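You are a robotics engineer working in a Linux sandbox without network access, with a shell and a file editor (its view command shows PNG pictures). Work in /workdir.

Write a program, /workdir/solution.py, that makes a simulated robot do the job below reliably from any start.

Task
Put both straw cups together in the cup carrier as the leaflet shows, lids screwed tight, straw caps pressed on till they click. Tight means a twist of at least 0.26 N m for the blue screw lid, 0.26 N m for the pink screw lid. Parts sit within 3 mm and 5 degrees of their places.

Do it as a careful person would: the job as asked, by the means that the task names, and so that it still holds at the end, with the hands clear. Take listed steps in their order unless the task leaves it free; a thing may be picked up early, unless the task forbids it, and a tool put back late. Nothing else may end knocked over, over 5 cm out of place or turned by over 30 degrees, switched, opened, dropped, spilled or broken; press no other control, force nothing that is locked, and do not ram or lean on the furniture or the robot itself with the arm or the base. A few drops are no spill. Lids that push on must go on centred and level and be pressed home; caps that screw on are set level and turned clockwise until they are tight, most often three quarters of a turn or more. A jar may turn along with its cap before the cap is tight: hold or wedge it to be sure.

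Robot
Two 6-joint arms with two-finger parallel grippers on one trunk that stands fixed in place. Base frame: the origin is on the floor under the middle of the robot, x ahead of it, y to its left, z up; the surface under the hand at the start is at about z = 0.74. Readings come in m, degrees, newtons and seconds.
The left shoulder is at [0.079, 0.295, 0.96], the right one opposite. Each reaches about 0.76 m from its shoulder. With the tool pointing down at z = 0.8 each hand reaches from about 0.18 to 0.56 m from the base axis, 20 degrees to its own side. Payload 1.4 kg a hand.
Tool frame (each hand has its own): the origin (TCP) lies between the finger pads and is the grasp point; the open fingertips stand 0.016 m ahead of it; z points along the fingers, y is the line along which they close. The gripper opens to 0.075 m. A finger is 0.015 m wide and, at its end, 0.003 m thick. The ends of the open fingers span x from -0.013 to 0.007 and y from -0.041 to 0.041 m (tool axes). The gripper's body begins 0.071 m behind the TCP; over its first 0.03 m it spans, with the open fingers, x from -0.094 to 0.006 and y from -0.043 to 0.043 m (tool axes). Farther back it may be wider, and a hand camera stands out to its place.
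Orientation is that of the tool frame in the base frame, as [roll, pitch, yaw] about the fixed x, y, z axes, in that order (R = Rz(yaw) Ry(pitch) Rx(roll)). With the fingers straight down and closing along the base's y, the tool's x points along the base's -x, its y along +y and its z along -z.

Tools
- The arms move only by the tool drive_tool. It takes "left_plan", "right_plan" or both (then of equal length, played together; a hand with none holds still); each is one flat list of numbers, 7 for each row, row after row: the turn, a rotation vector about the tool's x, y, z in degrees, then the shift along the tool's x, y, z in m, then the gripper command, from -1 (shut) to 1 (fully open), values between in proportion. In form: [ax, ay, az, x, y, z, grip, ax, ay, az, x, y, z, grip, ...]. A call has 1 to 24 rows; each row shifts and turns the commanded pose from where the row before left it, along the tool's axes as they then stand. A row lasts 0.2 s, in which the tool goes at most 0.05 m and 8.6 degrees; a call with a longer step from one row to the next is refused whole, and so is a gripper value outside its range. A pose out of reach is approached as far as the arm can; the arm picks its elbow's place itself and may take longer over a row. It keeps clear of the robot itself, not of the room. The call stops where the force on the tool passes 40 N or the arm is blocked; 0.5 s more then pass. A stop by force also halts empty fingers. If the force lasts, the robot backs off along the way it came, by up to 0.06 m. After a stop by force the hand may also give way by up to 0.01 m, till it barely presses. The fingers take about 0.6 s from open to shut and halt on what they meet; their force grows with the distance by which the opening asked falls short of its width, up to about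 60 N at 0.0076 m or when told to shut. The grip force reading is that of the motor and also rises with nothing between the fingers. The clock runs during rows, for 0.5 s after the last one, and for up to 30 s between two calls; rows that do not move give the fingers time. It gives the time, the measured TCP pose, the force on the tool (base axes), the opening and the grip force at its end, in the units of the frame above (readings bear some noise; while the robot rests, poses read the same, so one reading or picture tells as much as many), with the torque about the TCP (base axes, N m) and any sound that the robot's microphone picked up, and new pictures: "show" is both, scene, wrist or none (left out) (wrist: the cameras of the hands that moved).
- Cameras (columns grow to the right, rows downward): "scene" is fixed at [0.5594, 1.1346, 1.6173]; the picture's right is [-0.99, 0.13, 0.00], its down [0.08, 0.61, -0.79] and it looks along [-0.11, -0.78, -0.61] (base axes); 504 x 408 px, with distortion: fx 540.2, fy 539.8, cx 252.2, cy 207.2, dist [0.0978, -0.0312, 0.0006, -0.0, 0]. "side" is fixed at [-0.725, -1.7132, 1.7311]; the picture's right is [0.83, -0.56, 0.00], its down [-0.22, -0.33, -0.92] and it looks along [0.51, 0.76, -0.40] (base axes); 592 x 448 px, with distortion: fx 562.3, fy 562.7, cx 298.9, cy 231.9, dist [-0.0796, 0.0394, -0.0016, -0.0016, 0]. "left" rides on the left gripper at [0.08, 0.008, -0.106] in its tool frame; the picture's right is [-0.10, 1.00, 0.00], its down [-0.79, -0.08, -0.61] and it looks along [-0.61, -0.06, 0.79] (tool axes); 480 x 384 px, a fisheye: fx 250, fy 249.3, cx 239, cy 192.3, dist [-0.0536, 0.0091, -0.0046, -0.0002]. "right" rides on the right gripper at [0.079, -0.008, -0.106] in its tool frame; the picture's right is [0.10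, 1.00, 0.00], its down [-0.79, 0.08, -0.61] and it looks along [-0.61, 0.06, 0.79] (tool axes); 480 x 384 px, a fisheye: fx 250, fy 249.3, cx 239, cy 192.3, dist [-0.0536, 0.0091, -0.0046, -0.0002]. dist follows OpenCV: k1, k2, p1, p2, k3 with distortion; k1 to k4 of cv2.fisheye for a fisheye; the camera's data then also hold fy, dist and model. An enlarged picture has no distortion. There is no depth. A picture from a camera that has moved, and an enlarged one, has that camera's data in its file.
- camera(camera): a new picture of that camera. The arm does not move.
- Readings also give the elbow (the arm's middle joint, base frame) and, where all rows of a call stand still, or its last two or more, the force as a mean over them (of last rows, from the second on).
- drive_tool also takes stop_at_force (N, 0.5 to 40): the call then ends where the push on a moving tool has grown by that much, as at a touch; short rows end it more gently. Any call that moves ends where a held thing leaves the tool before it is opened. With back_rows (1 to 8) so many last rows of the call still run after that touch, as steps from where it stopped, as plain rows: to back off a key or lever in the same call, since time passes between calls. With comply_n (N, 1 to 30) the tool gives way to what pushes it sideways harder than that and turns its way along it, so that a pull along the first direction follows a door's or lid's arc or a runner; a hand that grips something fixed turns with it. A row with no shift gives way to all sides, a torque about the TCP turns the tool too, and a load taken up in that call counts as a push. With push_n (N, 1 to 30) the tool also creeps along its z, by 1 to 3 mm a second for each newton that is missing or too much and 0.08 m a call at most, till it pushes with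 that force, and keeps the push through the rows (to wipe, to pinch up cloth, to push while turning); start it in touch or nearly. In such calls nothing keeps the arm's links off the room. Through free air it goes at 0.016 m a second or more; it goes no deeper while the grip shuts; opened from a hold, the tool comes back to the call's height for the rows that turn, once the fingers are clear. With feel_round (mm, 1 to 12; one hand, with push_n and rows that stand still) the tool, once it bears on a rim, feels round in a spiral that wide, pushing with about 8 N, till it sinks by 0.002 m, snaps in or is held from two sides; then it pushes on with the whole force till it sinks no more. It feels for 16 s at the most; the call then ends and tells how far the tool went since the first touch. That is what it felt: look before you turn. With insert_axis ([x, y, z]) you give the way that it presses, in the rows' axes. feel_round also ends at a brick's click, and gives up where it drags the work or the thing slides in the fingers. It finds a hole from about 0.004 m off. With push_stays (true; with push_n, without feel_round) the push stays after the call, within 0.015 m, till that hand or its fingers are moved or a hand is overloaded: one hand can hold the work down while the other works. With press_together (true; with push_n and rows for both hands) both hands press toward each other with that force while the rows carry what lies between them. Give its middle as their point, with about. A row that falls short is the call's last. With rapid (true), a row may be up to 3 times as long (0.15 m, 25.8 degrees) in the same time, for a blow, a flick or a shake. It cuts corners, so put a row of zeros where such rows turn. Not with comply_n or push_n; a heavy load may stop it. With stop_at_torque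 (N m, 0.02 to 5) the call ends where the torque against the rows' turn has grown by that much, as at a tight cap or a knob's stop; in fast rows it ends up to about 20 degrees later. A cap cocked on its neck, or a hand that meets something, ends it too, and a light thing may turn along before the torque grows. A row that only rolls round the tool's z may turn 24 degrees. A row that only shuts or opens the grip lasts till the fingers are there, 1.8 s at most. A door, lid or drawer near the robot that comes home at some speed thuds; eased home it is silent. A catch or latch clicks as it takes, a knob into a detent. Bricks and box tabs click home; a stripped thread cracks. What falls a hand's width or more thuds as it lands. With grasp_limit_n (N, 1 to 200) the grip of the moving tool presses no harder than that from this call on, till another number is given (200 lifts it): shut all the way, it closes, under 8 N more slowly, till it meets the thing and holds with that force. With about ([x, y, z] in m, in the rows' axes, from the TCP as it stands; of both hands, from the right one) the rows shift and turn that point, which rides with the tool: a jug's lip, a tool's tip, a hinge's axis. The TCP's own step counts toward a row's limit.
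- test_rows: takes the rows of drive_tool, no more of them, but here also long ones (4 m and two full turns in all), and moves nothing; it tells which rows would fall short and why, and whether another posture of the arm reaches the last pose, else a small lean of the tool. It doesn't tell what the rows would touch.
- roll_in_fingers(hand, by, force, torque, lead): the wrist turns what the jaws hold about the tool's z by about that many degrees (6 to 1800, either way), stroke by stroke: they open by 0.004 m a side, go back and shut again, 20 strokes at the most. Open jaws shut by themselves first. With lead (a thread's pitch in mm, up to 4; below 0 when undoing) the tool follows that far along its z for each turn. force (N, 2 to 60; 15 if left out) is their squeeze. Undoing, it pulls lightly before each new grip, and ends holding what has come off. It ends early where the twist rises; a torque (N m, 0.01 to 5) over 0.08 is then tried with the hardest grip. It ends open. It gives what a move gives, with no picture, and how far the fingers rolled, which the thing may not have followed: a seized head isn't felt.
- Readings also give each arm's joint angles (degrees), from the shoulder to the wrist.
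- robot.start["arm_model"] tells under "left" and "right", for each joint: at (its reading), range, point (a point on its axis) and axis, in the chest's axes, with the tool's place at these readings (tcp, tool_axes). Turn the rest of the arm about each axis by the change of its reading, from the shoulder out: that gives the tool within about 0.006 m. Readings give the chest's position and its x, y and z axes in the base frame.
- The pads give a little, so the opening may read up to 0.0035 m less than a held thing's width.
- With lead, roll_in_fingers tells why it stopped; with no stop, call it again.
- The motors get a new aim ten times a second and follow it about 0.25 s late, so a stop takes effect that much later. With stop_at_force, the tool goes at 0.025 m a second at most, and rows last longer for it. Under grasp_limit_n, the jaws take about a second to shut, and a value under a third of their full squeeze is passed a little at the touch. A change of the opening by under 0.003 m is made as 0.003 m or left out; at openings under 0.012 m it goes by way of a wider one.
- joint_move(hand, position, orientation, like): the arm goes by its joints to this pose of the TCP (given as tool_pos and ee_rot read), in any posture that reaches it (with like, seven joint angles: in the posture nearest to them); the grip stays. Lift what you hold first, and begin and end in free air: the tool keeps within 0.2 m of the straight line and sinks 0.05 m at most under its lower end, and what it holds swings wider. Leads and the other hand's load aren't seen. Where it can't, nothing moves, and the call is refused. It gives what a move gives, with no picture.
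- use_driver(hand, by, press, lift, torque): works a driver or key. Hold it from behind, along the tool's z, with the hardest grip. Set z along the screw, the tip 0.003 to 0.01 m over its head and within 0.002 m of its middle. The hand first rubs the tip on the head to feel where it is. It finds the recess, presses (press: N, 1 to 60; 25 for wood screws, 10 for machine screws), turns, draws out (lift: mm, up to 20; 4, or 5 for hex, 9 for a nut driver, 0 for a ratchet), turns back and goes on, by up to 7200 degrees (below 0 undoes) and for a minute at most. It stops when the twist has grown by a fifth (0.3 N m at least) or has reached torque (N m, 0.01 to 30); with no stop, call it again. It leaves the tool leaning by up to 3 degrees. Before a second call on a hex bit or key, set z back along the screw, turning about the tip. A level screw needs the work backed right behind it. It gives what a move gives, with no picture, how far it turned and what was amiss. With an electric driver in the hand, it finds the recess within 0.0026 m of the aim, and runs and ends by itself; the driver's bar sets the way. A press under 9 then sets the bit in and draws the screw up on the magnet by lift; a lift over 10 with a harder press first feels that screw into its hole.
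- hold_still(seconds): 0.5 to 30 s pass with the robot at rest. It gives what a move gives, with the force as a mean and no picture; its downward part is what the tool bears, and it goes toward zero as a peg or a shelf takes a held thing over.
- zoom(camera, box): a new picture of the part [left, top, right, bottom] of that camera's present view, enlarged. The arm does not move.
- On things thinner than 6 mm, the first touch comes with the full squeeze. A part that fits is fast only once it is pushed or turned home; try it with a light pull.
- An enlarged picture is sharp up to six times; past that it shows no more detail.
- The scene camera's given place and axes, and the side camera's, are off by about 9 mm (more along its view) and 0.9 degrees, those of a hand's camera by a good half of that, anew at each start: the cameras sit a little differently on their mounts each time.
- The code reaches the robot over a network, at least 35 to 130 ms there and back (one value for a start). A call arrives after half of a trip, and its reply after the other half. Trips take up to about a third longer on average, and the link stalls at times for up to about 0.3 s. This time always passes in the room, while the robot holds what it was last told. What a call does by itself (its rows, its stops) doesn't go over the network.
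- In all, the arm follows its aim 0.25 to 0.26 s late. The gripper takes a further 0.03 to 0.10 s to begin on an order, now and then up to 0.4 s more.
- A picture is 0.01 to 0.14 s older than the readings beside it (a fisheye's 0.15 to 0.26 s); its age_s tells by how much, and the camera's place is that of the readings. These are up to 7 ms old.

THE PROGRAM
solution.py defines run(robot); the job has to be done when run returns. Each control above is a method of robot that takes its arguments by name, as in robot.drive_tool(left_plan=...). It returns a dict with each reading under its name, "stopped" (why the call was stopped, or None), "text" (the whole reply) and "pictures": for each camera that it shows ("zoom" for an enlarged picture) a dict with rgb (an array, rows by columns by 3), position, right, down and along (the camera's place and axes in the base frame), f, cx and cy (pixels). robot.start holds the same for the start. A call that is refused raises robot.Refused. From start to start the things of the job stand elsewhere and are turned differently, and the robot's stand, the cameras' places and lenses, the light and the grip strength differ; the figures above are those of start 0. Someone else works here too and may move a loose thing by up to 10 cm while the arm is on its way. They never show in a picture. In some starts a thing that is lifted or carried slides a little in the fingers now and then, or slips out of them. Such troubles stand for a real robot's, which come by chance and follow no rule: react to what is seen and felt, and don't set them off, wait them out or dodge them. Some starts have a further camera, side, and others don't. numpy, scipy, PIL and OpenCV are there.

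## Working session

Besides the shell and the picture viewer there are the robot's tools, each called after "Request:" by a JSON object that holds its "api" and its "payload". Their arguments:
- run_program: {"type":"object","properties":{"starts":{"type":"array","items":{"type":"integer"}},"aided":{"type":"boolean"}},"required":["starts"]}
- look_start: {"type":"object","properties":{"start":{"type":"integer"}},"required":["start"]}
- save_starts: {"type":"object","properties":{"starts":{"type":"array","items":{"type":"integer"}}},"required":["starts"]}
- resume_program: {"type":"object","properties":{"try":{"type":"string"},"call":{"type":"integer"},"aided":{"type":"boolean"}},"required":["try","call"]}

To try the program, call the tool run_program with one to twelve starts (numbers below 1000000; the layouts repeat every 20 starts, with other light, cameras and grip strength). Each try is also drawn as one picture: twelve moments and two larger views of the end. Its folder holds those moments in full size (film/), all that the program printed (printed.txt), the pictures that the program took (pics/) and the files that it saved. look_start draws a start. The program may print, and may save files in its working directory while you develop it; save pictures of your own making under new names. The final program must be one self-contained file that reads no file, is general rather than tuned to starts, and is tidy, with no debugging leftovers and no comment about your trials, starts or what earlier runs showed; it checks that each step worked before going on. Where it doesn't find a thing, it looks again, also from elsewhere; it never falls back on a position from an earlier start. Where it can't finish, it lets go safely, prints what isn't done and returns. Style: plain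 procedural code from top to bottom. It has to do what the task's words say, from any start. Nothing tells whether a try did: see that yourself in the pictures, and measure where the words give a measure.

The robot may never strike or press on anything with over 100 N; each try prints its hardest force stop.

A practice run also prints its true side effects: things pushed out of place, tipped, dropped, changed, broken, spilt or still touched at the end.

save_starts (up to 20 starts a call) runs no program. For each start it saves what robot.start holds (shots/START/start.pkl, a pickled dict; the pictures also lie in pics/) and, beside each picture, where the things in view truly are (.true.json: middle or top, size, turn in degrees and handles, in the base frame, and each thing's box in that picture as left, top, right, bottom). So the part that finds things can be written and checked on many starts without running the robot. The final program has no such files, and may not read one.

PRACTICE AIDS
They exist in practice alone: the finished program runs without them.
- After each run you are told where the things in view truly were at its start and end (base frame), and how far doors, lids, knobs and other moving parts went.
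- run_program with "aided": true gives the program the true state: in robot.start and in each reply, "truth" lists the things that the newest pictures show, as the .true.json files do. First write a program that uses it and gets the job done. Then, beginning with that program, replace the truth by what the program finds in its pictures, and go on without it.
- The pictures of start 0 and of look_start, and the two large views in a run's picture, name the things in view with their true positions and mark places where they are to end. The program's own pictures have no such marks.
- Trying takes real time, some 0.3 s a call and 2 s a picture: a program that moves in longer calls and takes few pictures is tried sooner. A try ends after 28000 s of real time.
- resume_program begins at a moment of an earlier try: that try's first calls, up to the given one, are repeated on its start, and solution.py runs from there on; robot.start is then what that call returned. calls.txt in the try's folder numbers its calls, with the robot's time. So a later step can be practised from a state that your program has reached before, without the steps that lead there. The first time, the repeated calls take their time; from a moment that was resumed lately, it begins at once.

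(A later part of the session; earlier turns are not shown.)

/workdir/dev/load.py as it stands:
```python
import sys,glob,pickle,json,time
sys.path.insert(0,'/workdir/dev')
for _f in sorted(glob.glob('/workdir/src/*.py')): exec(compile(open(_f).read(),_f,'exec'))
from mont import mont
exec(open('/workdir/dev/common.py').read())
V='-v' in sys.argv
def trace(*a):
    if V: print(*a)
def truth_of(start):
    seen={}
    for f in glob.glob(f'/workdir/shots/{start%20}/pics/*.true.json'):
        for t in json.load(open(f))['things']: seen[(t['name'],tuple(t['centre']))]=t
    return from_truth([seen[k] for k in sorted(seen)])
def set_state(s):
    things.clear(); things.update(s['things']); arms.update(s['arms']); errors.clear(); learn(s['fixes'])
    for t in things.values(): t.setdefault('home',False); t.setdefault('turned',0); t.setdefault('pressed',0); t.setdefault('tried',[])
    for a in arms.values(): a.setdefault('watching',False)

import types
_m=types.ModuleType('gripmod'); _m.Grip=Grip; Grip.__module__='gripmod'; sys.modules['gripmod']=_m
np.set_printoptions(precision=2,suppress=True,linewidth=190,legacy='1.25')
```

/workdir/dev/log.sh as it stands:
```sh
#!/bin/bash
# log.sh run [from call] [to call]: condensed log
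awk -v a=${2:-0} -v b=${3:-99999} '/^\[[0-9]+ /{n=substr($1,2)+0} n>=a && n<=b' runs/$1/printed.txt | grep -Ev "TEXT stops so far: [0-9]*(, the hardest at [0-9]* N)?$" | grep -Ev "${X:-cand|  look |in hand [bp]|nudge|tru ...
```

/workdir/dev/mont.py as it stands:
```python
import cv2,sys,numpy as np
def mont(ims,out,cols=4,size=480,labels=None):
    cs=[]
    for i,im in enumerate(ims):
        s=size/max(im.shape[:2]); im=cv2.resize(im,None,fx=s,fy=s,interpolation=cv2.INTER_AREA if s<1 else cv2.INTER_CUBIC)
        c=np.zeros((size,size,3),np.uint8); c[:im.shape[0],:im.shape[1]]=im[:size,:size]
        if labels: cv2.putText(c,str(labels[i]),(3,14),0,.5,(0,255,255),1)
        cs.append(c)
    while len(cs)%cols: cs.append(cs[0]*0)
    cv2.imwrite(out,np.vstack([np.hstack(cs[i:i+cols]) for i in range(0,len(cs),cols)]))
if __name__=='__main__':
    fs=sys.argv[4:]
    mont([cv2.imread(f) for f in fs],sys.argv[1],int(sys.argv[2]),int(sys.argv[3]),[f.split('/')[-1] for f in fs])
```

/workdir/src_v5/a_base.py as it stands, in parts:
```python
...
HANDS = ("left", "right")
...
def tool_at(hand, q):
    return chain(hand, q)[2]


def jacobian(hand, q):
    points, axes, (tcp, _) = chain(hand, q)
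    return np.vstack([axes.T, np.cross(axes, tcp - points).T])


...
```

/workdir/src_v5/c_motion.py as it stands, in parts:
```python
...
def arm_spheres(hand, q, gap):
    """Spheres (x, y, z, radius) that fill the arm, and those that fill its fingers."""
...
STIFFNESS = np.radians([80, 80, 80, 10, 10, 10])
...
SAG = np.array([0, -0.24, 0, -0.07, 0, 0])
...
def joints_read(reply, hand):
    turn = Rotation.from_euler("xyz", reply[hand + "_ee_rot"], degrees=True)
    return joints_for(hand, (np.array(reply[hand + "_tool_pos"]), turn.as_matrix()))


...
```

View /workdir/v/s.jpg

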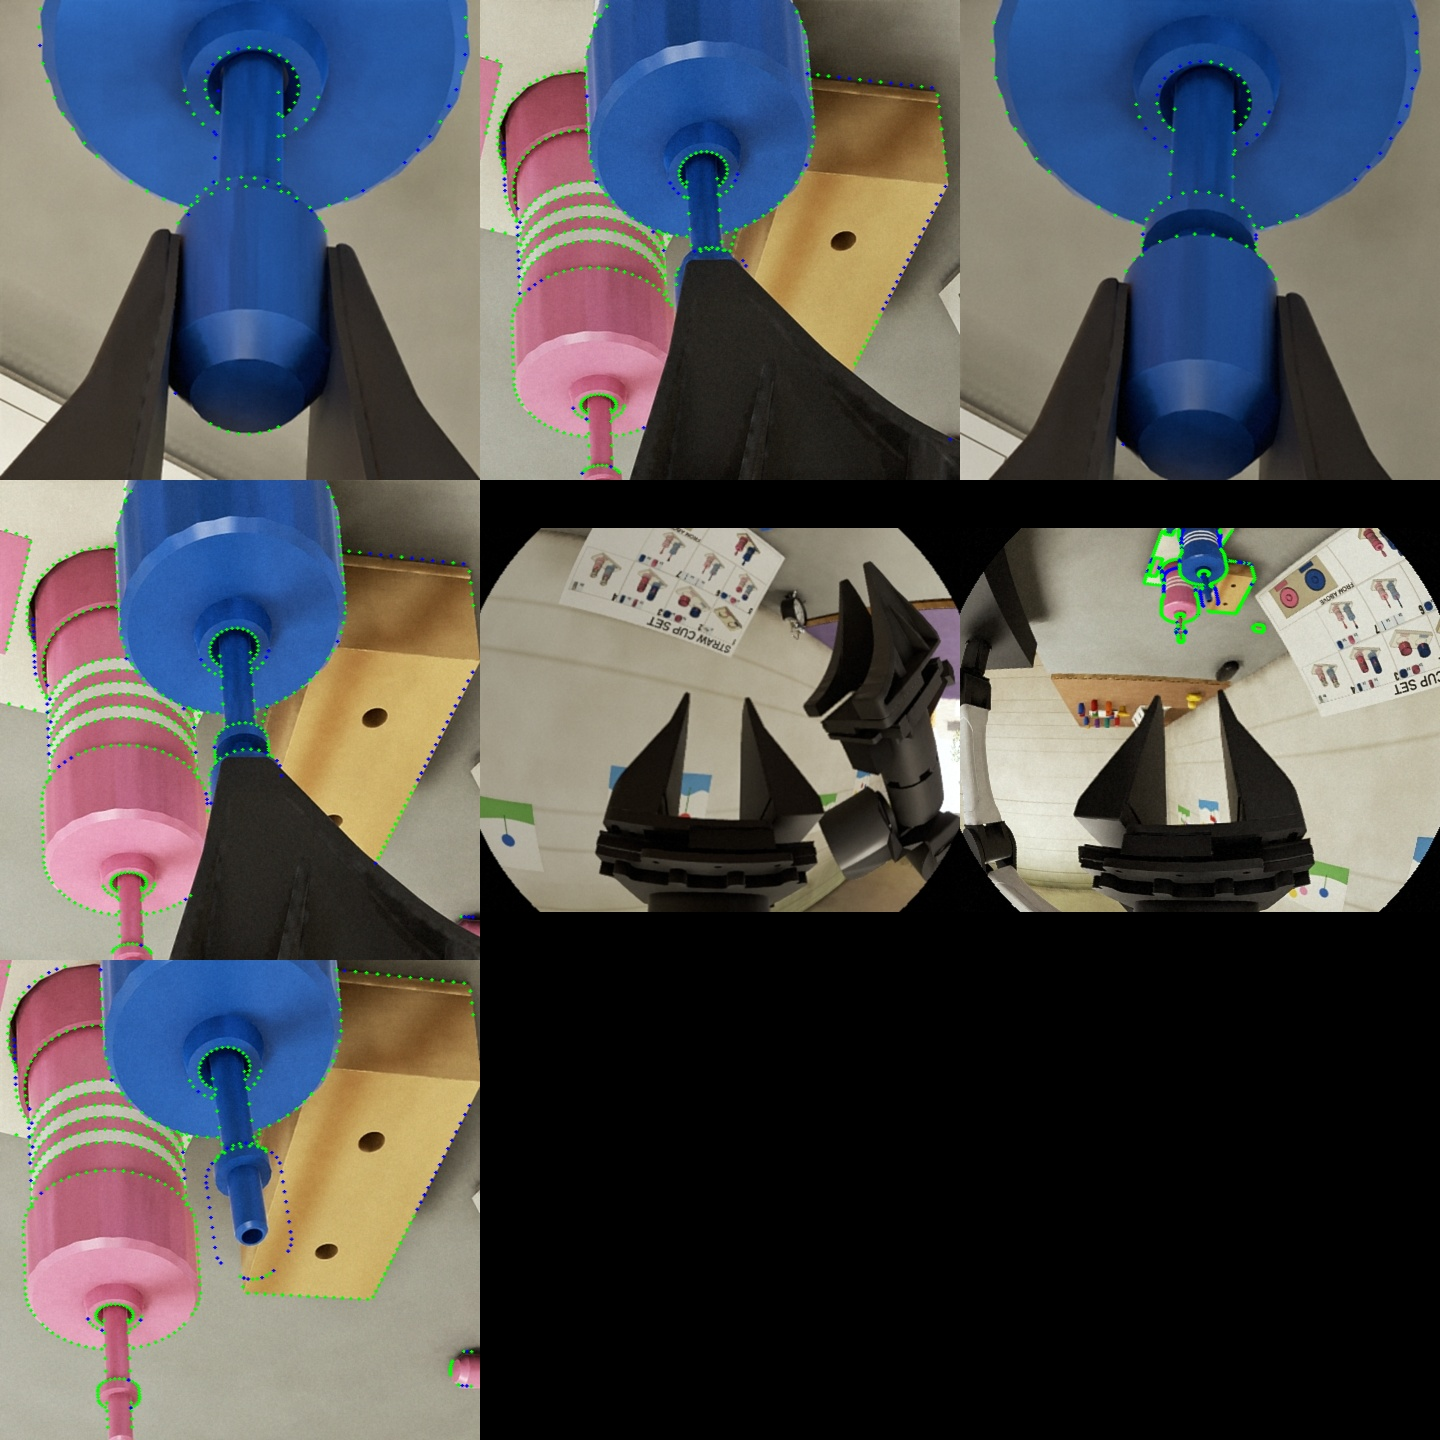

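```bash
cd /workdir; cat > /tmp/q.py <<'P'
exec(open('/workdir/dev/load.py').read())
L=pickle.load(open(f'/workdir/runs/025_start65/log.pkl','rb'))
for n,name,r,aims in L:
    if n in (640,645,646,647,652,786): print(n,r,{h:a.round(1) for h,a in aims.items()})
import collections
for f in sorted(glob.glob('/workdir/runs/02[0-9]*/log.pkl')):
    L=pickle.load(open(f,'rb')); print(f,collections.Counter(k for n,name,r,a in L for k in r if not k.startswith(('left_','right_','time_s','chest','stopped'))))
P
python3 /tmp/q.py; ls runs/025_start65 | grep -v "view_\|state_"; grep -n "^\[6\(4[5-9]\|5[0-4]\) " runs/025_start65/printed.txt | cut -c1-200
```

```text
640 {'stopped': None, 'time_s': 758.2, 'left_tool_pos': [0.4029, 0.0007, 1.0514], 'left_ee_rot': [-179.5, 40.9, 113.6], 'left_ft_force': [-3.4, 1.8, -2.5], 'left_torque': [0.08, 0.03, 0.09], 'left_finger_gap': 0.0319, 'left_finger_force': 0.1, 'left_joint angles': [36.2, 17.2, 0.0, 74.5, 51.8, 70.3, -23.8], 'left_elbow': [0.1391, 0.2419, 1.212], 'right_tool_pos': [0.4535, -0.0839, 0.9193], 'right_ee_rot': [-178.2, 12.1, -146.3], 'right_ft_force': [-0.6, -0.2, -3.2], 'right_torque': [0.07, -0.03, -0.02], 'right_finger_gap': 0.0166, 'right_finger_force': 50.7, 'right_joint angles': [29.5, 39.6, 0.0, 64.2, 64.0, 90.9, -4.1], 'right_elbow': [0.224, -0.2069, 1.163], "right joints allow a turn about the tool's z of": [120.0, 0.0], 'chest position': [-0.0001, 0.0001, 0.96], 'chest axes': [[1.0, 0.0, 0.0], [0.0, 1.0, 0.0], [0.0, 0.0, 1.0]]} {'left': array([-36.4,  17.8,  74. ,  51.2, -20.2, -24.3]), 'right': array([29.6, 38.4, 63.8, 64.3, -1.3,  4.6])}
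645 {'stopped': None, 'time_s': 760.1, 'left_tool_pos': [0.4029, 0.0006, 1.0515], 'left_ee_rot': [-179.5, 41.0, 113.6], 'left_ft_force': [-3.9, 2.2, -2.1], 'left_torque': [0.06, 0.0, 0.07], 'left_finger_gap': 0.0319, 'left_finger_force': 0.1, 'left_joint angles': [36.2, 17.2, 0.0, 74.4, 51.8, 70.3, -23.8], 'left_elbow': [0.1391, 0.2419, 1.212], 'right_tool_pos': [0.4533, -0.084, 0.92], 'right_ee_rot': [-178.2, 12.0, -146.3], 'right_ft_force': [-3.4, -2.0, -1.1], 'right_torque': [0.04, 0.02, -0.07], 'right_finger_gap': 0.0166, 'right_finger_force': 50.7, 'right_joint angles': [29.5, 39.7, 0.0, 63.8, 64.4, 91.0, -4.1], 'right_elbow': [0.224, -0.2069, 1.163], 'right hand out of reach, approached as far as the arm can': 'row 2 (row 2: the arm would meet the other arm; short by 0.006 m and 1.0 degrees)', "right joints allow a turn about the tool's z of": [120.0, 0.0], 'chest position': [-0.0001, 0.0001, 0.96], 'chest axes': [[1.0, 0.0, 0.0], [0.0, 1.0, 0.0], [0.0, 0.0, 1.0]]} {'left': array([-36.4,  17.8,  74. ,  51.2, -20.2, -24.3]), 'right': array([29.6, 40.8, 63.4, 64.5, -1.3,  4.5])}
646 {'stopped': None, 'time_s': 760.9, 'left_tool_pos': [0.4029, 0.0005, 1.0515], 'left_ee_rot': [-179.5, 41.0, 113.6], 'left_ft_force': [-3.4, 2.9, -1.7], 'left_torque': [0.04, 0.04, 0.08], 'left_finger_gap': 0.0319, 'left_finger_force': 0.0, 'left_joint angles': [36.2, 17.2, 0.0, 74.4, 51.8, 70.3, -23.8], 'left_elbow': [0.1391, 0.2419, 1.212], 'right_tool_pos': [0.4533, -0.084, 0.92], 'right_ee_rot': [-178.2, 12.0, -146.3], 'right_ft_force': [-3.3, -2.6, 0.0], 'right_torque': [0.06, 0.05, -0.02], 'right_finger_gap': 0.0166, 'right_finger_force': 50.9, 'right_joint angles': [29.5, 39.7, 0.0, 63.8, 64.4, 91.0, -4.1], 'right_elbow': [0.224, -0.2069, 1.163], 'right hand out of reach, approached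 as far as the arm can': 'row 1 (row 1: the arm would meet the other arm; short by 0.004 m and 0.0 degrees)', "right joints allow a turn about the tool's z of": [120.0, 0.0], 'chest position': [-0.0001, 0.0001, 0.96], 'chest axes': [[1.0, 0.0, 0.0], [0.0, 1.0, 0.0], [0.0, 0.0, 1.0]]} {'left': array([-36.4,  17.8,  74. ,  51.2, -20.2, -24.3]), 'right': array([29.6, 41.4, 63.4, 64.5, -1.3,  4.5])}
647 {'stopped': None, 'time_s': 761.8, 'left_tool_pos': [0.4028, 0.0004, 1.0518], 'left_ee_rot': [-179.5, 41.0, 113.6], 'left_ft_force': [-3.5, 2.0, -2.7], 'left_torque': [0.04, 0.06, 0.03], 'left_finger_gap': 0.0319, 'left_finger_force': 0.1, 'left_joint angles': [36.2, 17.2, 0.0, 74.4, 51.8, 70.3, -23.8], 'left_elbow': [0.1391, 0.2419, 1.212], 'right_tool_pos': [0.4533, -0.084, 0.92], 'right_ee_rot': [-178.2, 12.0, -146.3], 'right_ft_force': [-3.6, -1.3, -1.1], 'right_torque': [0.03, 0.07, -0.02], 'right_finger_gap': 0.0166, 'right_finger_force': 51.0, 'right_joint angles': [29.5, 39.7, 0.0, 63.8, 64.4, 91.0, -4.1], 'right_elbow': [0.224, -0.2069, 1.163], 'right hand out of reach, approached as far as the arm can': 'row 1 (row 1: the arm would meet the other arm; short by 0.008 m and 1.0 degrees)', "right joints allow a turn about the tool's z of": [120.0, 0.0], 'chest position': [-0.0001, 0.0001, 0.96], 'chest axes': [[1.0, 0.0, 0.0], [0.0, 1.0, 0.0], [0.0, 0.0, 1.0]]} {'left': array([-36.4,  17.8,  74. ,  51.2, -20.2, -24.3]), 'right': array([29.5, 43.3, 65.9, 65. , -0.5,  4. ])}
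652 {'stopped': None, 'time_s': 766.5, 'left_tool_pos': [0.4028, 0.0001, 1.052], 'left_ee_rot': [-179.5, 41.0, 113.5], 'left_ft_force': [-3.0, 3.1, -1.9], 'left_torque': [0.07, 0.04, 0.05], 'left_finger_gap': 0.0319, 'left_finger_force': 0.1, 'left_joint angles': [36.2, 17.2, 0.0, 74.3, 51.7, 70.3, -23.8], 'left_elbow': [0.1391, 0.2419, 1.212], 'right_tool_pos': [0.4743, -0.0756, 1.0332], 'right_ee_rot': [-175.0, 31.6, -144.5], 'right_ft_force': [3.7, 2.6, 1.7], 'right_torque': [0.0, 0.08, -0.03], 'right_finger_gap': 0.0166, 'right_finger_force': 50.7, 'right_joint angles': [29.6, 26.4, 0.0, 62.8, 58.9, 92.0, -5.0], 'right_elbow': [0.1791, -0.232, 1.1972], "right joints allow a turn about the tool's z of": [120.0, -50.0], 'chest position': [-0.0001, 0.0001, 0.96], 'chest axes': [[1.0, 0.0, 0.0], [0.0, 1.0, 0.0], [0.0, 0.0, 1.0]]} {'left': array([-36.4,  17.8,  74. ,  51.2, -20.2, -24.3]), 'right': array([29.5, 39.6, 63.7, 64.4, -0.9,  4.1])}
786 {'stopped': None, 'time_s': 897.6, 'left_tool_pos': [0.4073, 0.0034, 1.0445], 'left_ee_rot': [-179.8, 40.6, 114.6], 'left_ft_force': [-3.4, 2.7, -2.6], 'left_mean force': [-3.19, 2.65, -2.13], 'left_torque': [0.04, 0.03, 0.03], 'left_finger_gap': 0.0321, 'left_finger_force': 0.0, 'left_joint angles': [35.8, 17.2, 0.0, 75.9, 50.3, 71.0, -23.4], 'left_elbow': [0.14, 0.243, 1.2119], 'right_tool_pos': [0.4518, -0.0869, 0.9096], 'right_ee_rot': [-179.7, 16.2, -147.3], 'right_ft_force': [3.8, 1.1, 10.8], 'right_mean force': [4.32, 2.7, 11.47], 'right_torque': [-0.01, 0.07, 0.0], 'right_finger_gap': 0.0165, 'right_finger_force': 50.1, 'right_joint angles': [28.6, 34.7, 0.0, 74.6, 54.6, 89.2, -3.9], 'right_elbow': [0.209, -0.218, 1.1769], "right joints allow a turn about the tool's z of": [120.0, -20.0], 'chest position': [-0.0002, 0.0001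, 0.96], 'chest axes': [[1.0, 0.0, 0.0001], [0.0, 1.0, 0.0], [-0.0001, 0.0, 1.0]]} {'left': array([-36. ,  17.8,  75.5,  49.8, -19.4, -23.8]), 'right': array([28.7, 38.1, 76.3, 56.6,  0.8,  3.8])}
/workdir/runs/020_start45/log.pkl Counter({"right joints allow a turn about the tool's z of": 165, 'taken': 75, "left joints allow a turn about the tool's z of": 73, '2.86 times; it has an f, cx and cy of its own': 4, '2.81 times; it has an f, cx and cy of its own': 2, '2.82 times; it has an f, cx and cy of its own': 2, '2.72 times; it has an f, cx and cy of its own': 2, '4.11 times; it has an f, cx and cy of its own': 2, '4.14 times; it has an f, cx and cy of its own': 2, '4.55 times; it has an f, cx and cy of its own': 2, '4.48 times; it has an f, cx and cy of its own': 2, '2.24 times; it has an f, cx and cy of its own': 2, '2.87 times; it has an f, cx and cy of its own': 1, '2.96 times; it has an f, cx and cy of its own': 1, '3.79 times; it has an f, cx and cy of its own': 1, '2.42 times; it has an f, cx and cy of its own': 1, '2.74 times; it has an f, cx and cy of its own': 1, '3.03 times; it has an f, cx and cy of its own': 1, '3.04 times; it has an f, cx and cy of its own': 1, '2.90 times; it has an f, cx and cy of its own': 1, '3.02 times; it has an f, cx and cy of its own': 1, '2.92 times; it has an f, cx and cy of its own': 1, '2.78 times; it has an f, cx and cy of its own': 1, '3.01 times; it has an f, cx and cy of its own': 1, '3.07 times; it has an f, cx and cy of its own': 1, '2.88 times; it has an f, cx and cy of its own': 1, '3.23 times; it has an f, cx and cy of its own': 1, '2.99 times; it has an f, cx and cy of its own': 1, '3.86 times; it has an f, cx and cy of its own': 1, '2.23 times; it has an f, cx and cy of its own': 1, '2.52 times; it has an f, cx and cy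 of its own': 1, '2.70 times; it has an f, cx and cy of its own': 1, '3.97 times; it has an f, cx and cy of its own': 1, '4.06 times; it has an f, cx and cy of its own': 1, '4.23 times; it has an f, cx and cy of its own': 1, '4.31 times; it has an f, cx and cy of its own': 1, '5.44 times; it has an f, cx and cy of its own': 1, '3.98 times; it has an f, cx and cy of its own': 1, '4.04 times; it has an f, cx and cy of its own': 1, '4.15 times; it has an f, cx and cy of its own': 1, '4.01 times; it has an f, cx and cy of its own': 1, '4.30 times; it has an f, cx and cy of its own': 1, '4.34 times; it has an f, cx and cy of its own': 1, '5.54 times; it has an f, cx and cy of its own': 1, '2.26 times; it has an f, cx and cy of its own': 1, '2.22 times; it has an f, cx and cy of its own': 1, '4.35 times; it has an f, cx and cy of its own': 1, '2.19 times; it has an f, cx and cy of its own': 1, 'stops so far': 1})
/workdir/runs/021_start42/log.pkl Counter({"right joints allow a turn about the tool's z of": 293, 'taken': 150, "left joints allow a turn about the tool's z of": 80, '2.76 times; it has an f, cx and cy of its own': 4, '2.84 times; it has an f, cx and cy of its own': 3, '2.69 times; it has an f, cx and cy of its own': 3, '2.71 times; it has an f, cx and cy of its own': 3, '2.74 times; it has an f, cx and cy of its own': 3, '2.79 times; it has an f, cx and cy of its own': 3, '2.73 times; it has an f, cx and cy of its own': 3, '5.24 times; it has an f, cx and cy of its own': 3, '2.80 times; it has an f, cx and cy of its own': 2, '2.78 times; it has an f, cx and cy of its own': 2, '2.75 times; it has an f, cx and cy of its own': 2, '2.67 times; it has an f, cx and cy of its own': 2, '3.65 times; it has an f, cx and cy of its own': 2, '3.47 times; it has an f, cx and cy of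 its own': 2, '3.87 times; it has an f, cx and cy of its own': 2, '3.88 times; it has an f, cx and cy of its own': 2, '2.72 times; it has an f, cx and cy of its own': 2, '2.83 times; it has an f, cx and cy of its own': 2, '2.65 times; it has an f, cx and cy of its own': 2, '2.62 times; it has an f, cx and cy of its own': 2, '3.92 times; it has an f, cx and cy of its own': 2, '3.45 times; it has an f, cx and cy of its own': 2, '5.22 times; it has an f, cx and cy of its own': 2, '3.44 times; it has an f, cx and cy of its own': 2, '4.82 times; it has an f, cx and cy of its own': 2, 'heard': 2, '2.98 times; it has an f, cx and cy of its own': 1, '2.91 times; it has an f, cx and cy of its own': 1, '3.20 times; it has an f, cx and cy of its own': 1, '2.92 times; it has an f, cx and cy of its own': 1, '3.11 times; it has an f, cx and cy of its own': 1, '2.94 times; it has an f, cx and cy of its own': 1, '2.89 times; it has an f, cx and cy of its own': 1, '2.39 times; it has an f, cx and cy of its own': 1, '3.50 times; it has an f, cx and cy of its own': 1, '3.48 times; it has an f, cx and cy of its own': 1, '3.49 times; it has an f, cx and cy of its own': 1, '3.33 times; it has an f, cx and cy of its own': 1, '3.12 times; it has an f, cx and cy of its own': 1, '3.95 times; it has an f, cx and cy of its own': 1, '3.84 times; it has an f, cx and cy of its own': 1, '3.67 times; it has an f, cx and cy of its own': 1, '3.39 times; it has an f, cx and cy of its own': 1, '2.36 times; it has an f, cx and cy of its own': 1, '2.88 times; it has an f, cx and cy of its own': 1, '2.68 times; it has an f, cx and cy of its own': 1, '2.93 times; it has an f, cx and cy of its own': 1, '3.72 times; it has an f, cx and cy of its own': 1, '2.46 times; it has an f, cx and cy of its own': 1, '2.61 times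; it has an f, cx and cy of its own': 1, '2.63 times; it has an f, cx and cy of its own': 1, '2.57 times; it has an f, cx and cy of its own': 1, '2.82 times; it has an f, cx and cy of its own': 1, '2.96 times; it has an f, cx and cy of its own': 1, '2.11 times; it has an f, cx and cy of its own': 1, '2.40 times; it has an f, cx and cy of its own': 1, '2.33 times; it has an f, cx and cy of its own': 1, '5.06 times; it has an f, cx and cy of its own': 1, '4.41 times; it has an f, cx and cy of its own': 1, '5.16 times; it has an f, cx and cy of its own': 1, '5.23 times; it has an f, cx and cy of its own': 1, '5.18 times; it has an f, cx and cy of its own': 1, '5.34 times; it has an f, cx and cy of its own': 1, '2.42 times; it has an f, cx and cy of its own': 1, '5.21 times; it has an f, cx and cy of its own': 1, '3.83 times; it has an f, cx and cy of its own': 1, '3.66 times; it has an f, cx and cy of its own': 1, '3.68 times; it has an f, cx and cy of its own': 1, '3.70 times; it has an f, cx and cy of its own': 1, '5.54 times; it has an f, cx and cy of its own': 1, '4.60 times; it has an f, cx and cy of its own': 1, '4.50 times; it has an f, cx and cy of its own': 1, '5.35 times; it has an f, cx and cy of its own': 1, '4.58 times; it has an f, cx and cy of its own': 1, '3.18 times; it has an f, cx and cy of its own': 1, '4.85 times; it has an f, cx and cy of its own': 1, '5.48 times; it has an f, cx and cy of its own': 1, '4.73 times; it has an f, cx and cy of its own': 1, '4.81 times; it has an f, cx and cy of its own': 1, '4.87 times; it has an f, cx and cy of its own': 1, '4.29 times; it has an f, cx and cy of its own': 1, '5.55 times; it has an f, cx and cy of its own': 1, '4.59 times; it has an f, cx and cy of its own': 1, '5.04 times; it has an f, cx and cy of its own':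 1, '5.79 times; it has an f, cx and cy of its own': 1, '5.10 times; it has an f, cx and cy of its own': 1, '4.79 times; it has an f, cx and cy of its own': 1, '5.72 times; it has an f, cx and cy of its own': 1, '5.42 times; it has an f, cx and cy of its own': 1})
/workdir/runs/021_start53/log.pkl Counter({"right joints allow a turn about the tool's z of": 301, "left joints allow a turn about the tool's z of": 289, 'taken': 241, '4.89 times; it has an f, cx and cy of its own': 6, '4.94 times; it has an f, cx and cy of its own': 6, '4.99 times; it has an f, cx and cy of its own': 6, '5.04 times; it has an f, cx and cy of its own': 5, '5.21 times; it has an f, cx and cy of its own': 4, '4.98 times; it has an f, cx and cy of its own': 4, '2.77 times; it has an f, cx and cy of its own': 3, '2.68 times; it has an f, cx and cy of its own': 3, '2.72 times; it has an f, cx and cy of its own': 3, '2.69 times; it has an f, cx and cy of its own': 3, '4.41 times; it has an f, cx and cy of its own': 3, '4.92 times; it has an f, cx and cy of its own': 3, '4.96 times; it has an f, cx and cy of its own': 3, '5.06 times; it has an f, cx and cy of its own': 3, '2.83 times; it has an f, cx and cy of its own': 2, '2.71 times; it has an f, cx and cy of its own': 2, '2.90 times; it has an f, cx and cy of its own': 2, '2.70 times; it has an f, cx and cy of its own': 2, '3.04 times; it has an f, cx and cy of its own': 2, '2.85 times; it has an f, cx and cy of its own': 2, '2.42 times; it has an f, cx and cy of its own': 2, '2.41 times; it has an f, cx and cy of its own': 2, '2.37 times; it has an f, cx and cy of its own': 2, '2.30 times; it has an f, cx and cy of its own': 2, '3.40 times; it has an f, cx and cy of its own': 2, '3.51 times; it has an f, cx and cy of its own': 2, '2.75 times; it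 has an f, cx and cy of its own': 2, '2.62 times; it has an f, cx and cy of its own': 2, '2.57 times; it has an f, cx and cy of its own': 2, '5.12 times; it has an f, cx and cy of its own': 2, '4.42 times; it has an f, cx and cy of its own': 2, '2.66 times; it has an f, cx and cy of its own': 2, '4.95 times; it has an f, cx and cy of its own': 2, '4.61 times; it has an f, cx and cy of its own': 2, '4.97 times; it has an f, cx and cy of its own': 2, '4.84 times; it has an f, cx and cy of its own': 2, '1.45 times; it has an f, cx and cy of its own': 2, '4.59 times; it has an f, cx and cy of its own': 2, '4.53 times; it has an f, cx and cy of its own': 2, '4.49 times; it has an f, cx and cy of its own': 2, '4.45 times; it has an f, cx and cy of its own': 2, '4.70 times; it has an f, cx and cy of its own': 2, '4.83 times; it has an f, cx and cy of its own': 2, '4.77 times; it has an f, cx and cy of its own': 2, '4.87 times; it has an f, cx and cy of its own': 2, '2.92 times; it has an f, cx and cy of its own': 1, '2.82 times; it has an f, cx and cy of its own': 1, '2.88 times; it has an f, cx and cy of its own': 1, '2.80 times; it has an f, cx and cy of its own': 1, '2.91 times; it has an f, cx and cy of its own': 1, '2.22 times; it has an f, cx and cy of its own': 1, '2.40 times; it has an f, cx and cy of its own': 1, '2.33 times; it has an f, cx and cy of its own': 1, '2.48 times; it has an f, cx and cy of its own': 1, '2.34 times; it has an f, cx and cy of its own': 1, '2.46 times; it has an f, cx and cy of its own': 1, '2.27 times; it has an f, cx and cy of its own': 1, '2.32 times; it has an f, cx and cy of its own': 1, '3.43 times; it has an f, cx and cy of its own': 1, '3.65 times; it has an f, cx and cy of its own': 1, '3.41 times; it has an f, cx and cy of its own':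 1, '3.20 times; it has an f, cx and cy of its own': 1, '3.06 times; it has an f, cx and cy of its own': 1, '2.98 times; it has an f, cx and cy of its own': 1, '2.96 times; it has an f, cx and cy of its own': 1, '2.97 times; it has an f, cx and cy of its own': 1, '3.00 times; it has an f, cx and cy of its own': 1, '3.03 times; it has an f, cx and cy of its own': 1, '2.99 times; it has an f, cx and cy of its own': 1, '2.67 times; it has an f, cx and cy of its own': 1, '3.49 times; it has an f, cx and cy of its own': 1, '3.52 times; it has an f, cx and cy of its own': 1, '3.50 times; it has an f, cx and cy of its own': 1, '3.37 times; it has an f, cx and cy of its own': 1, '3.13 times; it has an f, cx and cy of its own': 1, '2.81 times; it has an f, cx and cy of its own': 1, '2.74 times; it has an f, cx and cy of its own': 1, '2.79 times; it has an f, cx and cy of its own': 1, '2.84 times; it has an f, cx and cy of its own': 1, '3.97 times; it has an f, cx and cy of its own': 1, '2.20 times; it has an f, cx and cy of its own': 1, '2.24 times; it has an f, cx and cy of its own': 1, '2.58 times; it has an f, cx and cy of its own': 1, '2.78 times; it has an f, cx and cy of its own': 1, '3.83 times; it has an f, cx and cy of its own': 1, '2.29 times; it has an f, cx and cy of its own': 1, '5.15 times; it has an f, cx and cy of its own': 1, '4.27 times; it has an f, cx and cy of its own': 1, '2.05 times; it has an f, cx and cy of its own': 1, '4.23 times; it has an f, cx and cy of its own': 1, '4.55 times; it has an f, cx and cy of its own': 1, '5.48 times; it has an f, cx and cy of its own': 1, '4.58 times; it has an f, cx and cy of its own': 1, '3.21 times; it has an f, cx and cy of its own': 1, '5.54 times; it has an f, cx and cy of its own': 1, '4.56 times; it has an f, cx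 and cy of its own': 1, '4.66 times; it has an f, cx and cy of its own': 1, '4.90 times; it has an f, cx and cy of its own': 1, '4.50 times; it has an f, cx and cy of its own': 1, '4.51 times; it has an f, cx and cy of its own': 1, '5.10 times; it has an f, cx and cy of its own': 1, '5.01 times; it has an f, cx and cy of its own': 1, '5.24 times; it has an f, cx and cy of its own': 1, '4.60 times; it has an f, cx and cy of its own': 1, '3.09 times; it has an f, cx and cy of its own': 1, '4.72 times; it has an f, cx and cy of its own': 1, '4.43 times; it has an f, cx and cy of its own': 1, '4.54 times; it has an f, cx and cy of its own': 1, '4.57 times; it has an f, cx and cy of its own': 1, '3.84 times; it has an f, cx and cy of its own': 1, '4.37 times; it has an f, cx and cy of its own': 1, '3.82 times; it has an f, cx and cy of its own': 1, '4.48 times; it has an f, cx and cy of its own': 1, '3.64 times; it has an f, cx and cy of its own': 1, '2.73 times; it has an f, cx and cy of its own': 1, '5.43 times; it has an f, cx and cy of its own': 1, '4.76 times; it has an f, cx and cy of its own': 1, '5.32 times; it has an f, cx and cy of its own': 1, '4.79 times; it has an f, cx and cy of its own': 1, '5.33 times; it has an f, cx and cy of its own': 1, '4.91 times; it has an f, cx and cy of its own': 1, '4.71 times; it has an f, cx and cy of its own': 1, '5.30 times; it has an f, cx and cy of its own': 1, '5.03 times; it has an f, cx and cy of its own': 1, '4.81 times; it has an f, cx and cy of its own': 1, '5.42 times; it has an f, cx and cy of its own': 1, '4.80 times; it has an f, cx and cy of its own': 1, '5.29 times; it has an f, cx and cy of its own': 1, '5.05 times; it has an f, cx and cy of its own': 1, '4.88 times; it has an f, cx and cy of its own': 1})
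< truncated lines 10-15 >
...y of its own': 1, '3.57 times; it has an f, cx and cy of its own': 1, '3.74 times; it has an f, cx and cy of its own': 1, '5.69 times; it has an f, cx and cy of its own': 1, '3.75 times; it has an f, cx and cy of its own': 1, '3.82 times; it has an f, cx and cy of its own': 1, '3.72 times; it has an f, cx and cy of its own': 1, '3.87 times; it has an f, cx and cy of its own': 1, '5.49 times; it has an f, cx and cy of its own': 1, '5.40 times; it has an f, cx and cy of its own': 1, '5.12 times; it has an f, cx and cy of its own': 1, '4.55 times; it has an f, cx and cy of its own': 1, '4.50 times; it has an f, cx and cy of its own': 1, '2.28 times; it has an f, cx and cy of its own': 1, '4.89 times; it has an f, cx and cy of its own': 1, '4.57 times; it has an f, cx and cy of its own': 1, '4.74 times; it has an f, cx and cy of its own': 1, '4.63 times; it has an f, cx and cy of its own': 1, '4.68 times; it has an f, cx and cy of its own': 1, '4.78 times; it has an f, cx and cy of its own': 1, '4.19 times; it has an f, cx and cy of its own': 1, '4.94 times; it has an f, cx and cy of its own': 1, '5.00 times; it has an f, cx and cy of its own': 1, '5.38 times; it has an f, cx and cy of its own': 1, '4.40 times; it has an f, cx and cy of its own': 1, '4.51 times; it has an f, cx and cy of its own': 1, '2.93 times; it has an f, cx and cy of its own': 1, '4.33 times; it has an f, cx and cy of its own': 1, '4.03 times; it has an f, cx and cy of its own': 1, '4.45 times; it has an f, cx and cy of its own': 1, '4.05 times; it has an f, cx and cy of its own': 1, '4.30 times; it has an f, cx and cy of its own': 1, '3.45 times; it has an f, cx and cy of its own': 1, '4.44 times; it has an f, cx and cy of its own': 1, '2.82 times; it has an f, cx and cy of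 its own': 1, '5.09 times; it has an f, cx and cy of its own': 1, '4.14 times; it has an f, cx and cy of its own': 1, '5.17 times; it has an f, cx and cy of its own': 1, '5.16 times; it has an f, cx and cy of its own': 1, '5.06 times; it has an f, cx and cy of its own': 1, '5.08 times; it has an f, cx and cy of its own': 1, '5.46 times; it has an f, cx and cy of its own': 1, '4.35 times; it has an f, cx and cy of its own': 1})
/workdir/runs/025_start65/log.pkl Counter({"right joints allow a turn about the tool's z of": 315, 'taken': 226, "left joints allow a turn about the tool's z of": 156, '4.48 times; it has an f, cx and cy of its own': 9, 'right hand out of reach, approached as far as the arm can': 7, '2.87 times; it has an f, cx and cy of its own': 6, '3.73 times; it has an f, cx and cy of its own': 5, '4.00 times; it has an f, cx and cy of its own': 4, '3.68 times; it has an f, cx and cy of its own': 4, '4.45 times; it has an f, cx and cy of its own': 4, '3.95 times; it has an f, cx and cy of its own': 3, '2.78 times; it has an f, cx and cy of its own': 3, '3.71 times; it has an f, cx and cy of its own': 3, '4.26 times; it has an f, cx and cy of its own': 3, '3.70 times; it has an f, cx and cy of its own': 3, '5.65 times; it has an f, cx and cy of its own': 3, '4.35 times; it has an f, cx and cy of its own': 3, '4.23 times; it has an f, cx and cy of its own': 3, 'heard': 3, '5.09 times; it has an f, cx and cy of its own': 3, '5.21 times; it has an f, cx and cy of its own': 3, '5.34 times; it has an f, cx and cy of its own': 3, '4.25 times; it has an f, cx and cy of its own': 3, '2.88 times; it has an f, cx and cy of its own': 2, '2.80 times; it has an f, cx and cy of its own': 2, '2.91 times; it has an f, cx and cy of its own': 2, '3.67 times; it has an f, cx and cy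 of its own': 2, '2.28 times; it has an f, cx and cy of its own': 2, '2.81 times; it has an f, cx and cy of its own': 2, '2.77 times; it has an f, cx and cy of its own': 2, '2.85 times; it has an f, cx and cy of its own': 2, '4.10 times; it has an f, cx and cy of its own': 2, '2.51 times; it has an f, cx and cy of its own': 2, '2.59 times; it has an f, cx and cy of its own': 2, '3.72 times; it has an f, cx and cy of its own': 2, '5.44 times; it has an f, cx and cy of its own': 2, '5.38 times; it has an f, cx and cy of its own': 2, '5.39 times; it has an f, cx and cy of its own': 2, '4.33 times; it has an f, cx and cy of its own': 2, '5.29 times; it has an f, cx and cy of its own': 2, '4.56 times; it has an f, cx and cy of its own': 2, '4.31 times; it has an f, cx and cy of its own': 2, '4.36 times; it has an f, cx and cy of its own': 2, '4.07 times; it has an f, cx and cy of its own': 2, '4.09 times; it has an f, cx and cy of its own': 2, '5.84 times; it has an f, cx and cy of its own': 2, '4.28 times; it has an f, cx and cy of its own': 2, '5.22 times; it has an f, cx and cy of its own': 2, '3.07 times; it has an f, cx and cy of its own': 1, '2.90 times; it has an f, cx and cy of its own': 1, '3.03 times; it has an f, cx and cy of its own': 1, '2.74 times; it has an f, cx and cy of its own': 1, '2.82 times; it has an f, cx and cy of its own': 1, '2.95 times; it has an f, cx and cy of its own': 1, '1.91 times; it has an f, cx and cy of its own': 1, '1.90 times; it has an f, cx and cy of its own': 1, '2.99 times; it has an f, cx and cy of its own': 1, '3.92 times; it has an f, cx and cy of its own': 1, '4.11 times; it has an f, cx and cy of its own': 1, '4.01 times; it has an f, cx and cy of its own': 1, '3.90 times; it has an f, cx and cy of its own': 1, '3.50 times; it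 has an f, cx and cy of its own': 1, '3.58 times; it has an f, cx and cy of its own': 1, '3.62 times; it has an f, cx and cy of its own': 1, '3.60 times; it has an f, cx and cy of its own': 1, '3.42 times; it has an f, cx and cy of its own': 1, '3.21 times; it has an f, cx and cy of its own': 1, '2.72 times; it has an f, cx and cy of its own': 1, '2.83 times; it has an f, cx and cy of its own': 1, '2.69 times; it has an f, cx and cy of its own': 1, '3.93 times; it has an f, cx and cy of its own': 1, '3.99 times; it has an f, cx and cy of its own': 1, '3.59 times; it has an f, cx and cy of its own': 1, '2.46 times; it has an f, cx and cy of its own': 1, '2.49 times; it has an f, cx and cy of its own': 1, '2.47 times; it has an f, cx and cy of its own': 1, '2.62 times; it has an f, cx and cy of its own': 1, '2.98 times; it has an f, cx and cy of its own': 1, '2.42 times; it has an f, cx and cy of its own': 1, '2.65 times; it has an f, cx and cy of its own': 1, '2.75 times; it has an f, cx and cy of its own': 1, '2.71 times; it has an f, cx and cy of its own': 1, '3.09 times; it has an f, cx and cy of its own': 1, '3.02 times; it has an f, cx and cy of its own': 1, '1.94 times; it has an f, cx and cy of its own': 1, '2.36 times; it has an f, cx and cy of its own': 1, '5.51 times; it has an f, cx and cy of its own': 1, '3.85 times; it has an f, cx and cy of its own': 1, '5.61 times; it has an f, cx and cy of its own': 1, '3.94 times; it has an f, cx and cy of its own': 1, '4.14 times; it has an f, cx and cy of its own': 1, '5.35 times; it has an f, cx and cy of its own': 1, '5.24 times; it has an f, cx and cy of its own': 1, '5.25 times; it has an f, cx and cy of its own': 1, '4.30 times; it has an f, cx and cy of its own': 1, '5.53 times; it has an f, cx and cy of its own':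 1, '4.43 times; it has an f, cx and cy of its own': 1, '2.63 times; it has an f, cx and cy of its own': 1, '5.42 times; it has an f, cx and cy of its own': 1, '3.88 times; it has an f, cx and cy of its own': 1, '5.43 times; it has an f, cx and cy of its own': 1, '3.97 times; it has an f, cx and cy of its own': 1, '4.05 times; it has an f, cx and cy of its own': 1, '4.29 times; it has an f, cx and cy of its own': 1, '5.58 times; it has an f, cx and cy of its own': 1, '4.27 times; it has an f, cx and cy of its own': 1, '5.66 times; it has an f, cx and cy of its own': 1, '1.98 times; it has an f, cx and cy of its own': 1, '4.78 times; it has an f, cx and cy of its own': 1, '3.04 times; it has an f, cx and cy of its own': 1, '4.57 times; it has an f, cx and cy of its own': 1, '4.47 times; it has an f, cx and cy of its own': 1, '4.50 times; it has an f, cx and cy of its own': 1, '4.58 times; it has an f, cx and cy of its own': 1, '5.05 times; it has an f, cx and cy of its own': 1, '5.12 times; it has an f, cx and cy of its own': 1, '3.36 times; it has an f, cx and cy of its own': 1, '4.44 times; it has an f, cx and cy of its own': 1, '4.67 times; it has an f, cx and cy of its own': 1, '2.29 times; it has an f, cx and cy of its own': 1, '4.49 times; it has an f, cx and cy of its own': 1, '4.99 times; it has an f, cx and cy of its own': 1, '5.56 times; it has an f, cx and cy of its own': 1, '5.40 times; it has an f, cx and cy of its own': 1, '4.76 times; it has an f, cx and cy of its own': 1, '5.76 times; it has an f, cx and cy of its own': 1, '4.90 times; it has an f, cx and cy of its own': 1, '5.02 times; it has an f, cx and cy of its own': 1, '5.46 times; it has an f, cx and cy of its own': 1, '5.78 times; it has an f, cx and cy of its own': 1, '5.15 times; it has an f, cx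 and cy of its own': 1, '4.87 times; it has an f, cx and cy of its own': 1, '2.89 times; it has an f, cx and cy of its own': 1, '5.68 times; it has an f, cx and cy of its own': 1, '4.32 times; it has an f, cx and cy of its own': 1})
calls.txt
film
film.png
log.pkl
pics
printed.txt
solution.py
542:[647 762s]    press 12 [-3.6 -1.3 -1.1]
543:[648 763s]    press 20 [-4.1 -2.5 -0.4]
544:[649 764s]    press 28 [-3.9 -3.6 -0.7]
545:[650 764s]    press 34 [-3.3 -1.9 -0.8]
546:[651 765s]    press 39 [-3.6 -2.3 -0.8]
547:[653 768s]    TEXT heard: thud, thud
```

```bash
cd /workdir; cat > dev/t59.py <<'P'
exec(open('/workdir/dev/load.py').read())
for f in sorted(glob.glob('/workdir/runs/0[12][0-9]*/log.pkl')):
    if len(sys.argv)>1 and not any(a in f for a in sys.argv[1:]): continue
    L=pickle.load(open(f,'rb')); low=[]
    for n,name,r,aims in L:
        if name!='drive_tool': continue
        S={h:arm_spheres(h,joints_read(r,h),r[h+'_finger_gap']) for h in HANDS}
        a,b=np.vstack(S['left']),np.vstack(S['right']); D=cdist(a[:,:3],b[:,:3])-a[:,3:]-b[:,3]; i,j=np.unravel_index(D.argmin(),D.shape)
        short=[(k[:5],v[:75]) for k,v in r.items() if 'reach' in k]
        if short: print(f.split('/')[-2],n,round(D.min()*1000),i,j,short)
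        elif D.min()<0.045: low.append((round(D.min()*1000),n,int(i),int(j)))
    if low: print('   closest without',f.split('/')[-2],sorted(low)[:1],sorted({(i,j):(d,i,j) for d,n,i,j in sorted(low)[::-1]}.values())[:6])
P
python3 dev/t59.py | cut -c1-220
```

```text
   closest without 020_start45 [(8, 456, 88, 24)] [(8, 88, 24), (10, 84, 24), (11, 80, 24), (18, 73, 57), (22, 77, 57), (28, 24, 84)]
   closest without 021_start42 [(12, 382, 72, 24)] [(12, 72, 24), (12, 76, 24), (13, 52, 24), (19, 57, 85), (20, 88, 24), (23, 9, 24)]
   closest without 021_start53 [(8, 358, 24, 9)] [(8, 24, 9), (12, 88, 24), (13, 76, 24), (15, 9, 24), (16, 80, 24), (17, 24, 80)]
   closest without 022_start53 [(20, 793, 64, 11)] [(20, 64, 11), (23, 60, 11), (35, 8, 28), (35, 8, 40), (36, 8, 32), (36, 60, 15)]
   closest without 023_start63 [(10, 329, 37, 25)] [(10, 37, 25), (10, 45, 25), (11, 69, 57), (14, 49, 25), (14, 73, 57), (15, 73, 58)]
   closest without 023_start67 [(14, 411, 9, 24)] [(14, 9, 24), (17, 24, 9), (26, 84, 24), (27, 24, 84)]
   closest without 024_start51 [(17, 427, 60, 73)] [(17, 60, 73), (19, 9, 24), (20, 58, 69), (25, 45, 26), (27, 45, 27), (29, 49, 28)]
024_start52 688 50 12 28 [('right', "row 11 (row 11: the arm would meet the robot's body; short by 0.008 m and 3")]
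   closest without 024_start52 [(16, 393, 58, 77)] [(16, 57, 73), (16, 58, 77), (18, 41, 25), (18, 59, 77), (19, 45, 26), (19, 57, 77)]
   closest without 025_start54 [(7, 442, 57, 77)] [(7, 57, 77), (8, 57, 73), (10, 24, 9), (21, 84, 24), (26, 24, 80), (29, 32, 15)]
025_start65 645 35 28 15 [('right', 'row 2 (row 2: the arm would meet the other arm; short by 0.006 m and 1.0 de')]
025_start65 646 35 28 15 [('right', 'row 1 (row 1: the arm would meet the other arm; short by 0.004 m and 0.0 de')]
025_start65 647 35 28 15 [('right', 'row 1 (row 1: the arm would meet the other arm; short by 0.008 m and 1.0 de')]
025_start65 648 35 28 15 [('right', 'row 1 (row 1: the arm would meet the other arm; short by 0.006 m and 1.0 de')]
025_start65 649 35 28 15 [('right', 'row 1 (row 1: the arm would meet the other arm; short by 0.006 m and 1.0 de')]
025_start65 650 35 28 15 [('right', 'row 1 (row 1: the arm would meet the other arm; short by 0.004 m and 1.0 de')]
025_start65 651 35 28 15 [('right', 'row 1 (row 1: the arm would meet the other arm; short by 0.004 m and 1.0 de')]
   closest without 025_start65 [(6, 392, 76, 24)] [(6, 76, 24), (6, 88, 24), (9, 84, 24), (19, 11, 11), (19, 37, 25), (21, 73, 57)]
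```

```bash
cd /workdir; cat > /tmp/q.py <<'P'
exec(open('/workdir/dev/load.py').read())
def est(h,r):
    q=joints_read(r,h); return q, q+SAG-jacobian(h,q).T@np.r_[r[h+'_torque'],r[h+'_ft_force']]/STIFFNESS
for run_ in ('025_start65','024_start52'):
    L=pickle.load(open(f'/workdir/runs/{run_}/log.pkl','rb')); E=[];E0=[]
    for n,name,r,aims in L:
        if name!='drive_tool': continue
        for h in HANDS:
            q,a=est(h,r); e=1000*(tool_at(h,a)[0]-tool_at(h,aims[h])[0]); e0=1000*(tool_at(h,q+SAG)[0]-tool_at(h,aims[h])[0])
            if r[h+'_ft_force'][2]>9: print(run_,n,h,r[h+'_ft_force'],e.round(1),e0.round(1)) if n>700 or n%4==0 else 0
            elif np.linalg.norm(e0)<25: E.append(e);E0.append(e0)
            if run_=='024_start52' and n in(688,) : print(n,h,q.round(),aims[h].round(),r[h+'_tool_pos'],r[h+'_ee_rot'],r[h+'_elbow'],[v for k,v in r.items() if 'reach' in k])
    print(np.mean(E,0),np.std(E,0),np.mean(E0,0),np.std(E0,0))
P
python3 /tmp/q.py | cut -c1-250; X='cand|nudge|STATE|in hand [bp]|truth' W=200 dev/log.sh 024_start52 680 700
```

```text
025_start65 288 right [1.0, 0.3, 10.2] [-6.9 -3.6 -0.7] [16.4 12.1 31. ]
025_start65 360 right [3.4, 1.8, 11.4] [-23.8 -11.9   4.6] [20.1  6.6 34.9]
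025_start65 368 right [-1.8, -0.1, 9.3] [21.4  2.4 14.6] [22.5  6.1 36.3]
025_start65 786 right [3.8, 1.1, 10.8] [-23.2  -8.3  -1.7] [18.9  9.9 34.3]
025_start65 787 right [4.6, 3.5, 18.9] [-27.  -20.9  -0.3] [34.  17.3 55.1]
025_start65 882 right [-0.3, -0.9, 9.5] [5.1 4.8 3. ] [ 8.3  1.6 27.5]
[-1.61 -1.38  1.87] [16.95 10.41 13.78] [1.56 0.53 0.8 ] [2.49 2.19 5.34]
024_start52 264 right [-1.7, -3.9, 11.6] [17.2 21.   6.7] [14.4 10.7 24.8]
024_start52 356 right [-0.4, -1.4, 11.3] [9.3 6.  3.5] [16.2  6.8 20.1]
024_start52 364 right [0.6, 0.6, 9.1] [-2.1 -2.5  3.9] [15.6  6.7 19. ]
688 left [-60.  35.  82.  11.  -1.   0.] [-61.  34.  83.  10.  -0.   1.] [0.3449, -0.2038, 0.9346] [-178.6, 52.0, 120.5] [0.145, 0.1509, 1.1761] ["row 11 (row 11: the arm would meet the robot's body; short by 0.008 m and 3.0 degrees)"]
688 right [ 12. -61. 138.  51.   6.   0.] [ 15. -64. 140.  48.   5.  -0.] [0.2305, -0.2487, 1.0221] [174.9, 52.9, -167.7] [-0.1471, -0.3421, 1.087] ["row 11 (row 11: the arm would meet the robot's body; short by 0.008 m and 3.0 degrees)"]
024_start52 745 right [-2.7, -0.9, 10.9] [19.9  5.8  1.4] [ 4.3  1.6 18.7]
024_start52 746 right [-2.3, -0.4, 17.1] [14.7  2.8  2.2] [ 7.1  3.5 30.5]
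[-1.55 -1.73 -0.11] [13.36  8.6   9.51] [1.65 0.38 0.38] [2.35 1.75 5.05]
[685 759s]   look l innov [ 0.3  0.4  0.2  0.5  0.1 -0.4] carrier:39/1.0 stand:49/0.8 pcap:59/0.8 
[688 769s] stand by right 10 (13.9, 0.28, 67, 74)
[692 769s]   look l innov [-0.2  0.  -0.4 -1.7  1.1 -1.1] stand:23/0.9 pcap:46/0.6 pcup:12/0.9 plid:81/1.0 pstraw:116/0.8 bcap:20/0.9 
[692 769s]   look r innov [ 0.6 -0.9 -0.3 -4.3 -1.5  2.2] carrier:57/1.0 stand:113/0.8 pcap:41/0.7 bbumper:60/0.5 bcup:20/0.3 pcup:20/0.9 blid:78/0.8 plid:139/1.0 bstraw:19/1.0 pstraw:121/0.9 bcap:34/
[692 769s] align pink cap [-7.19  0.91  6.83] 1.6
```

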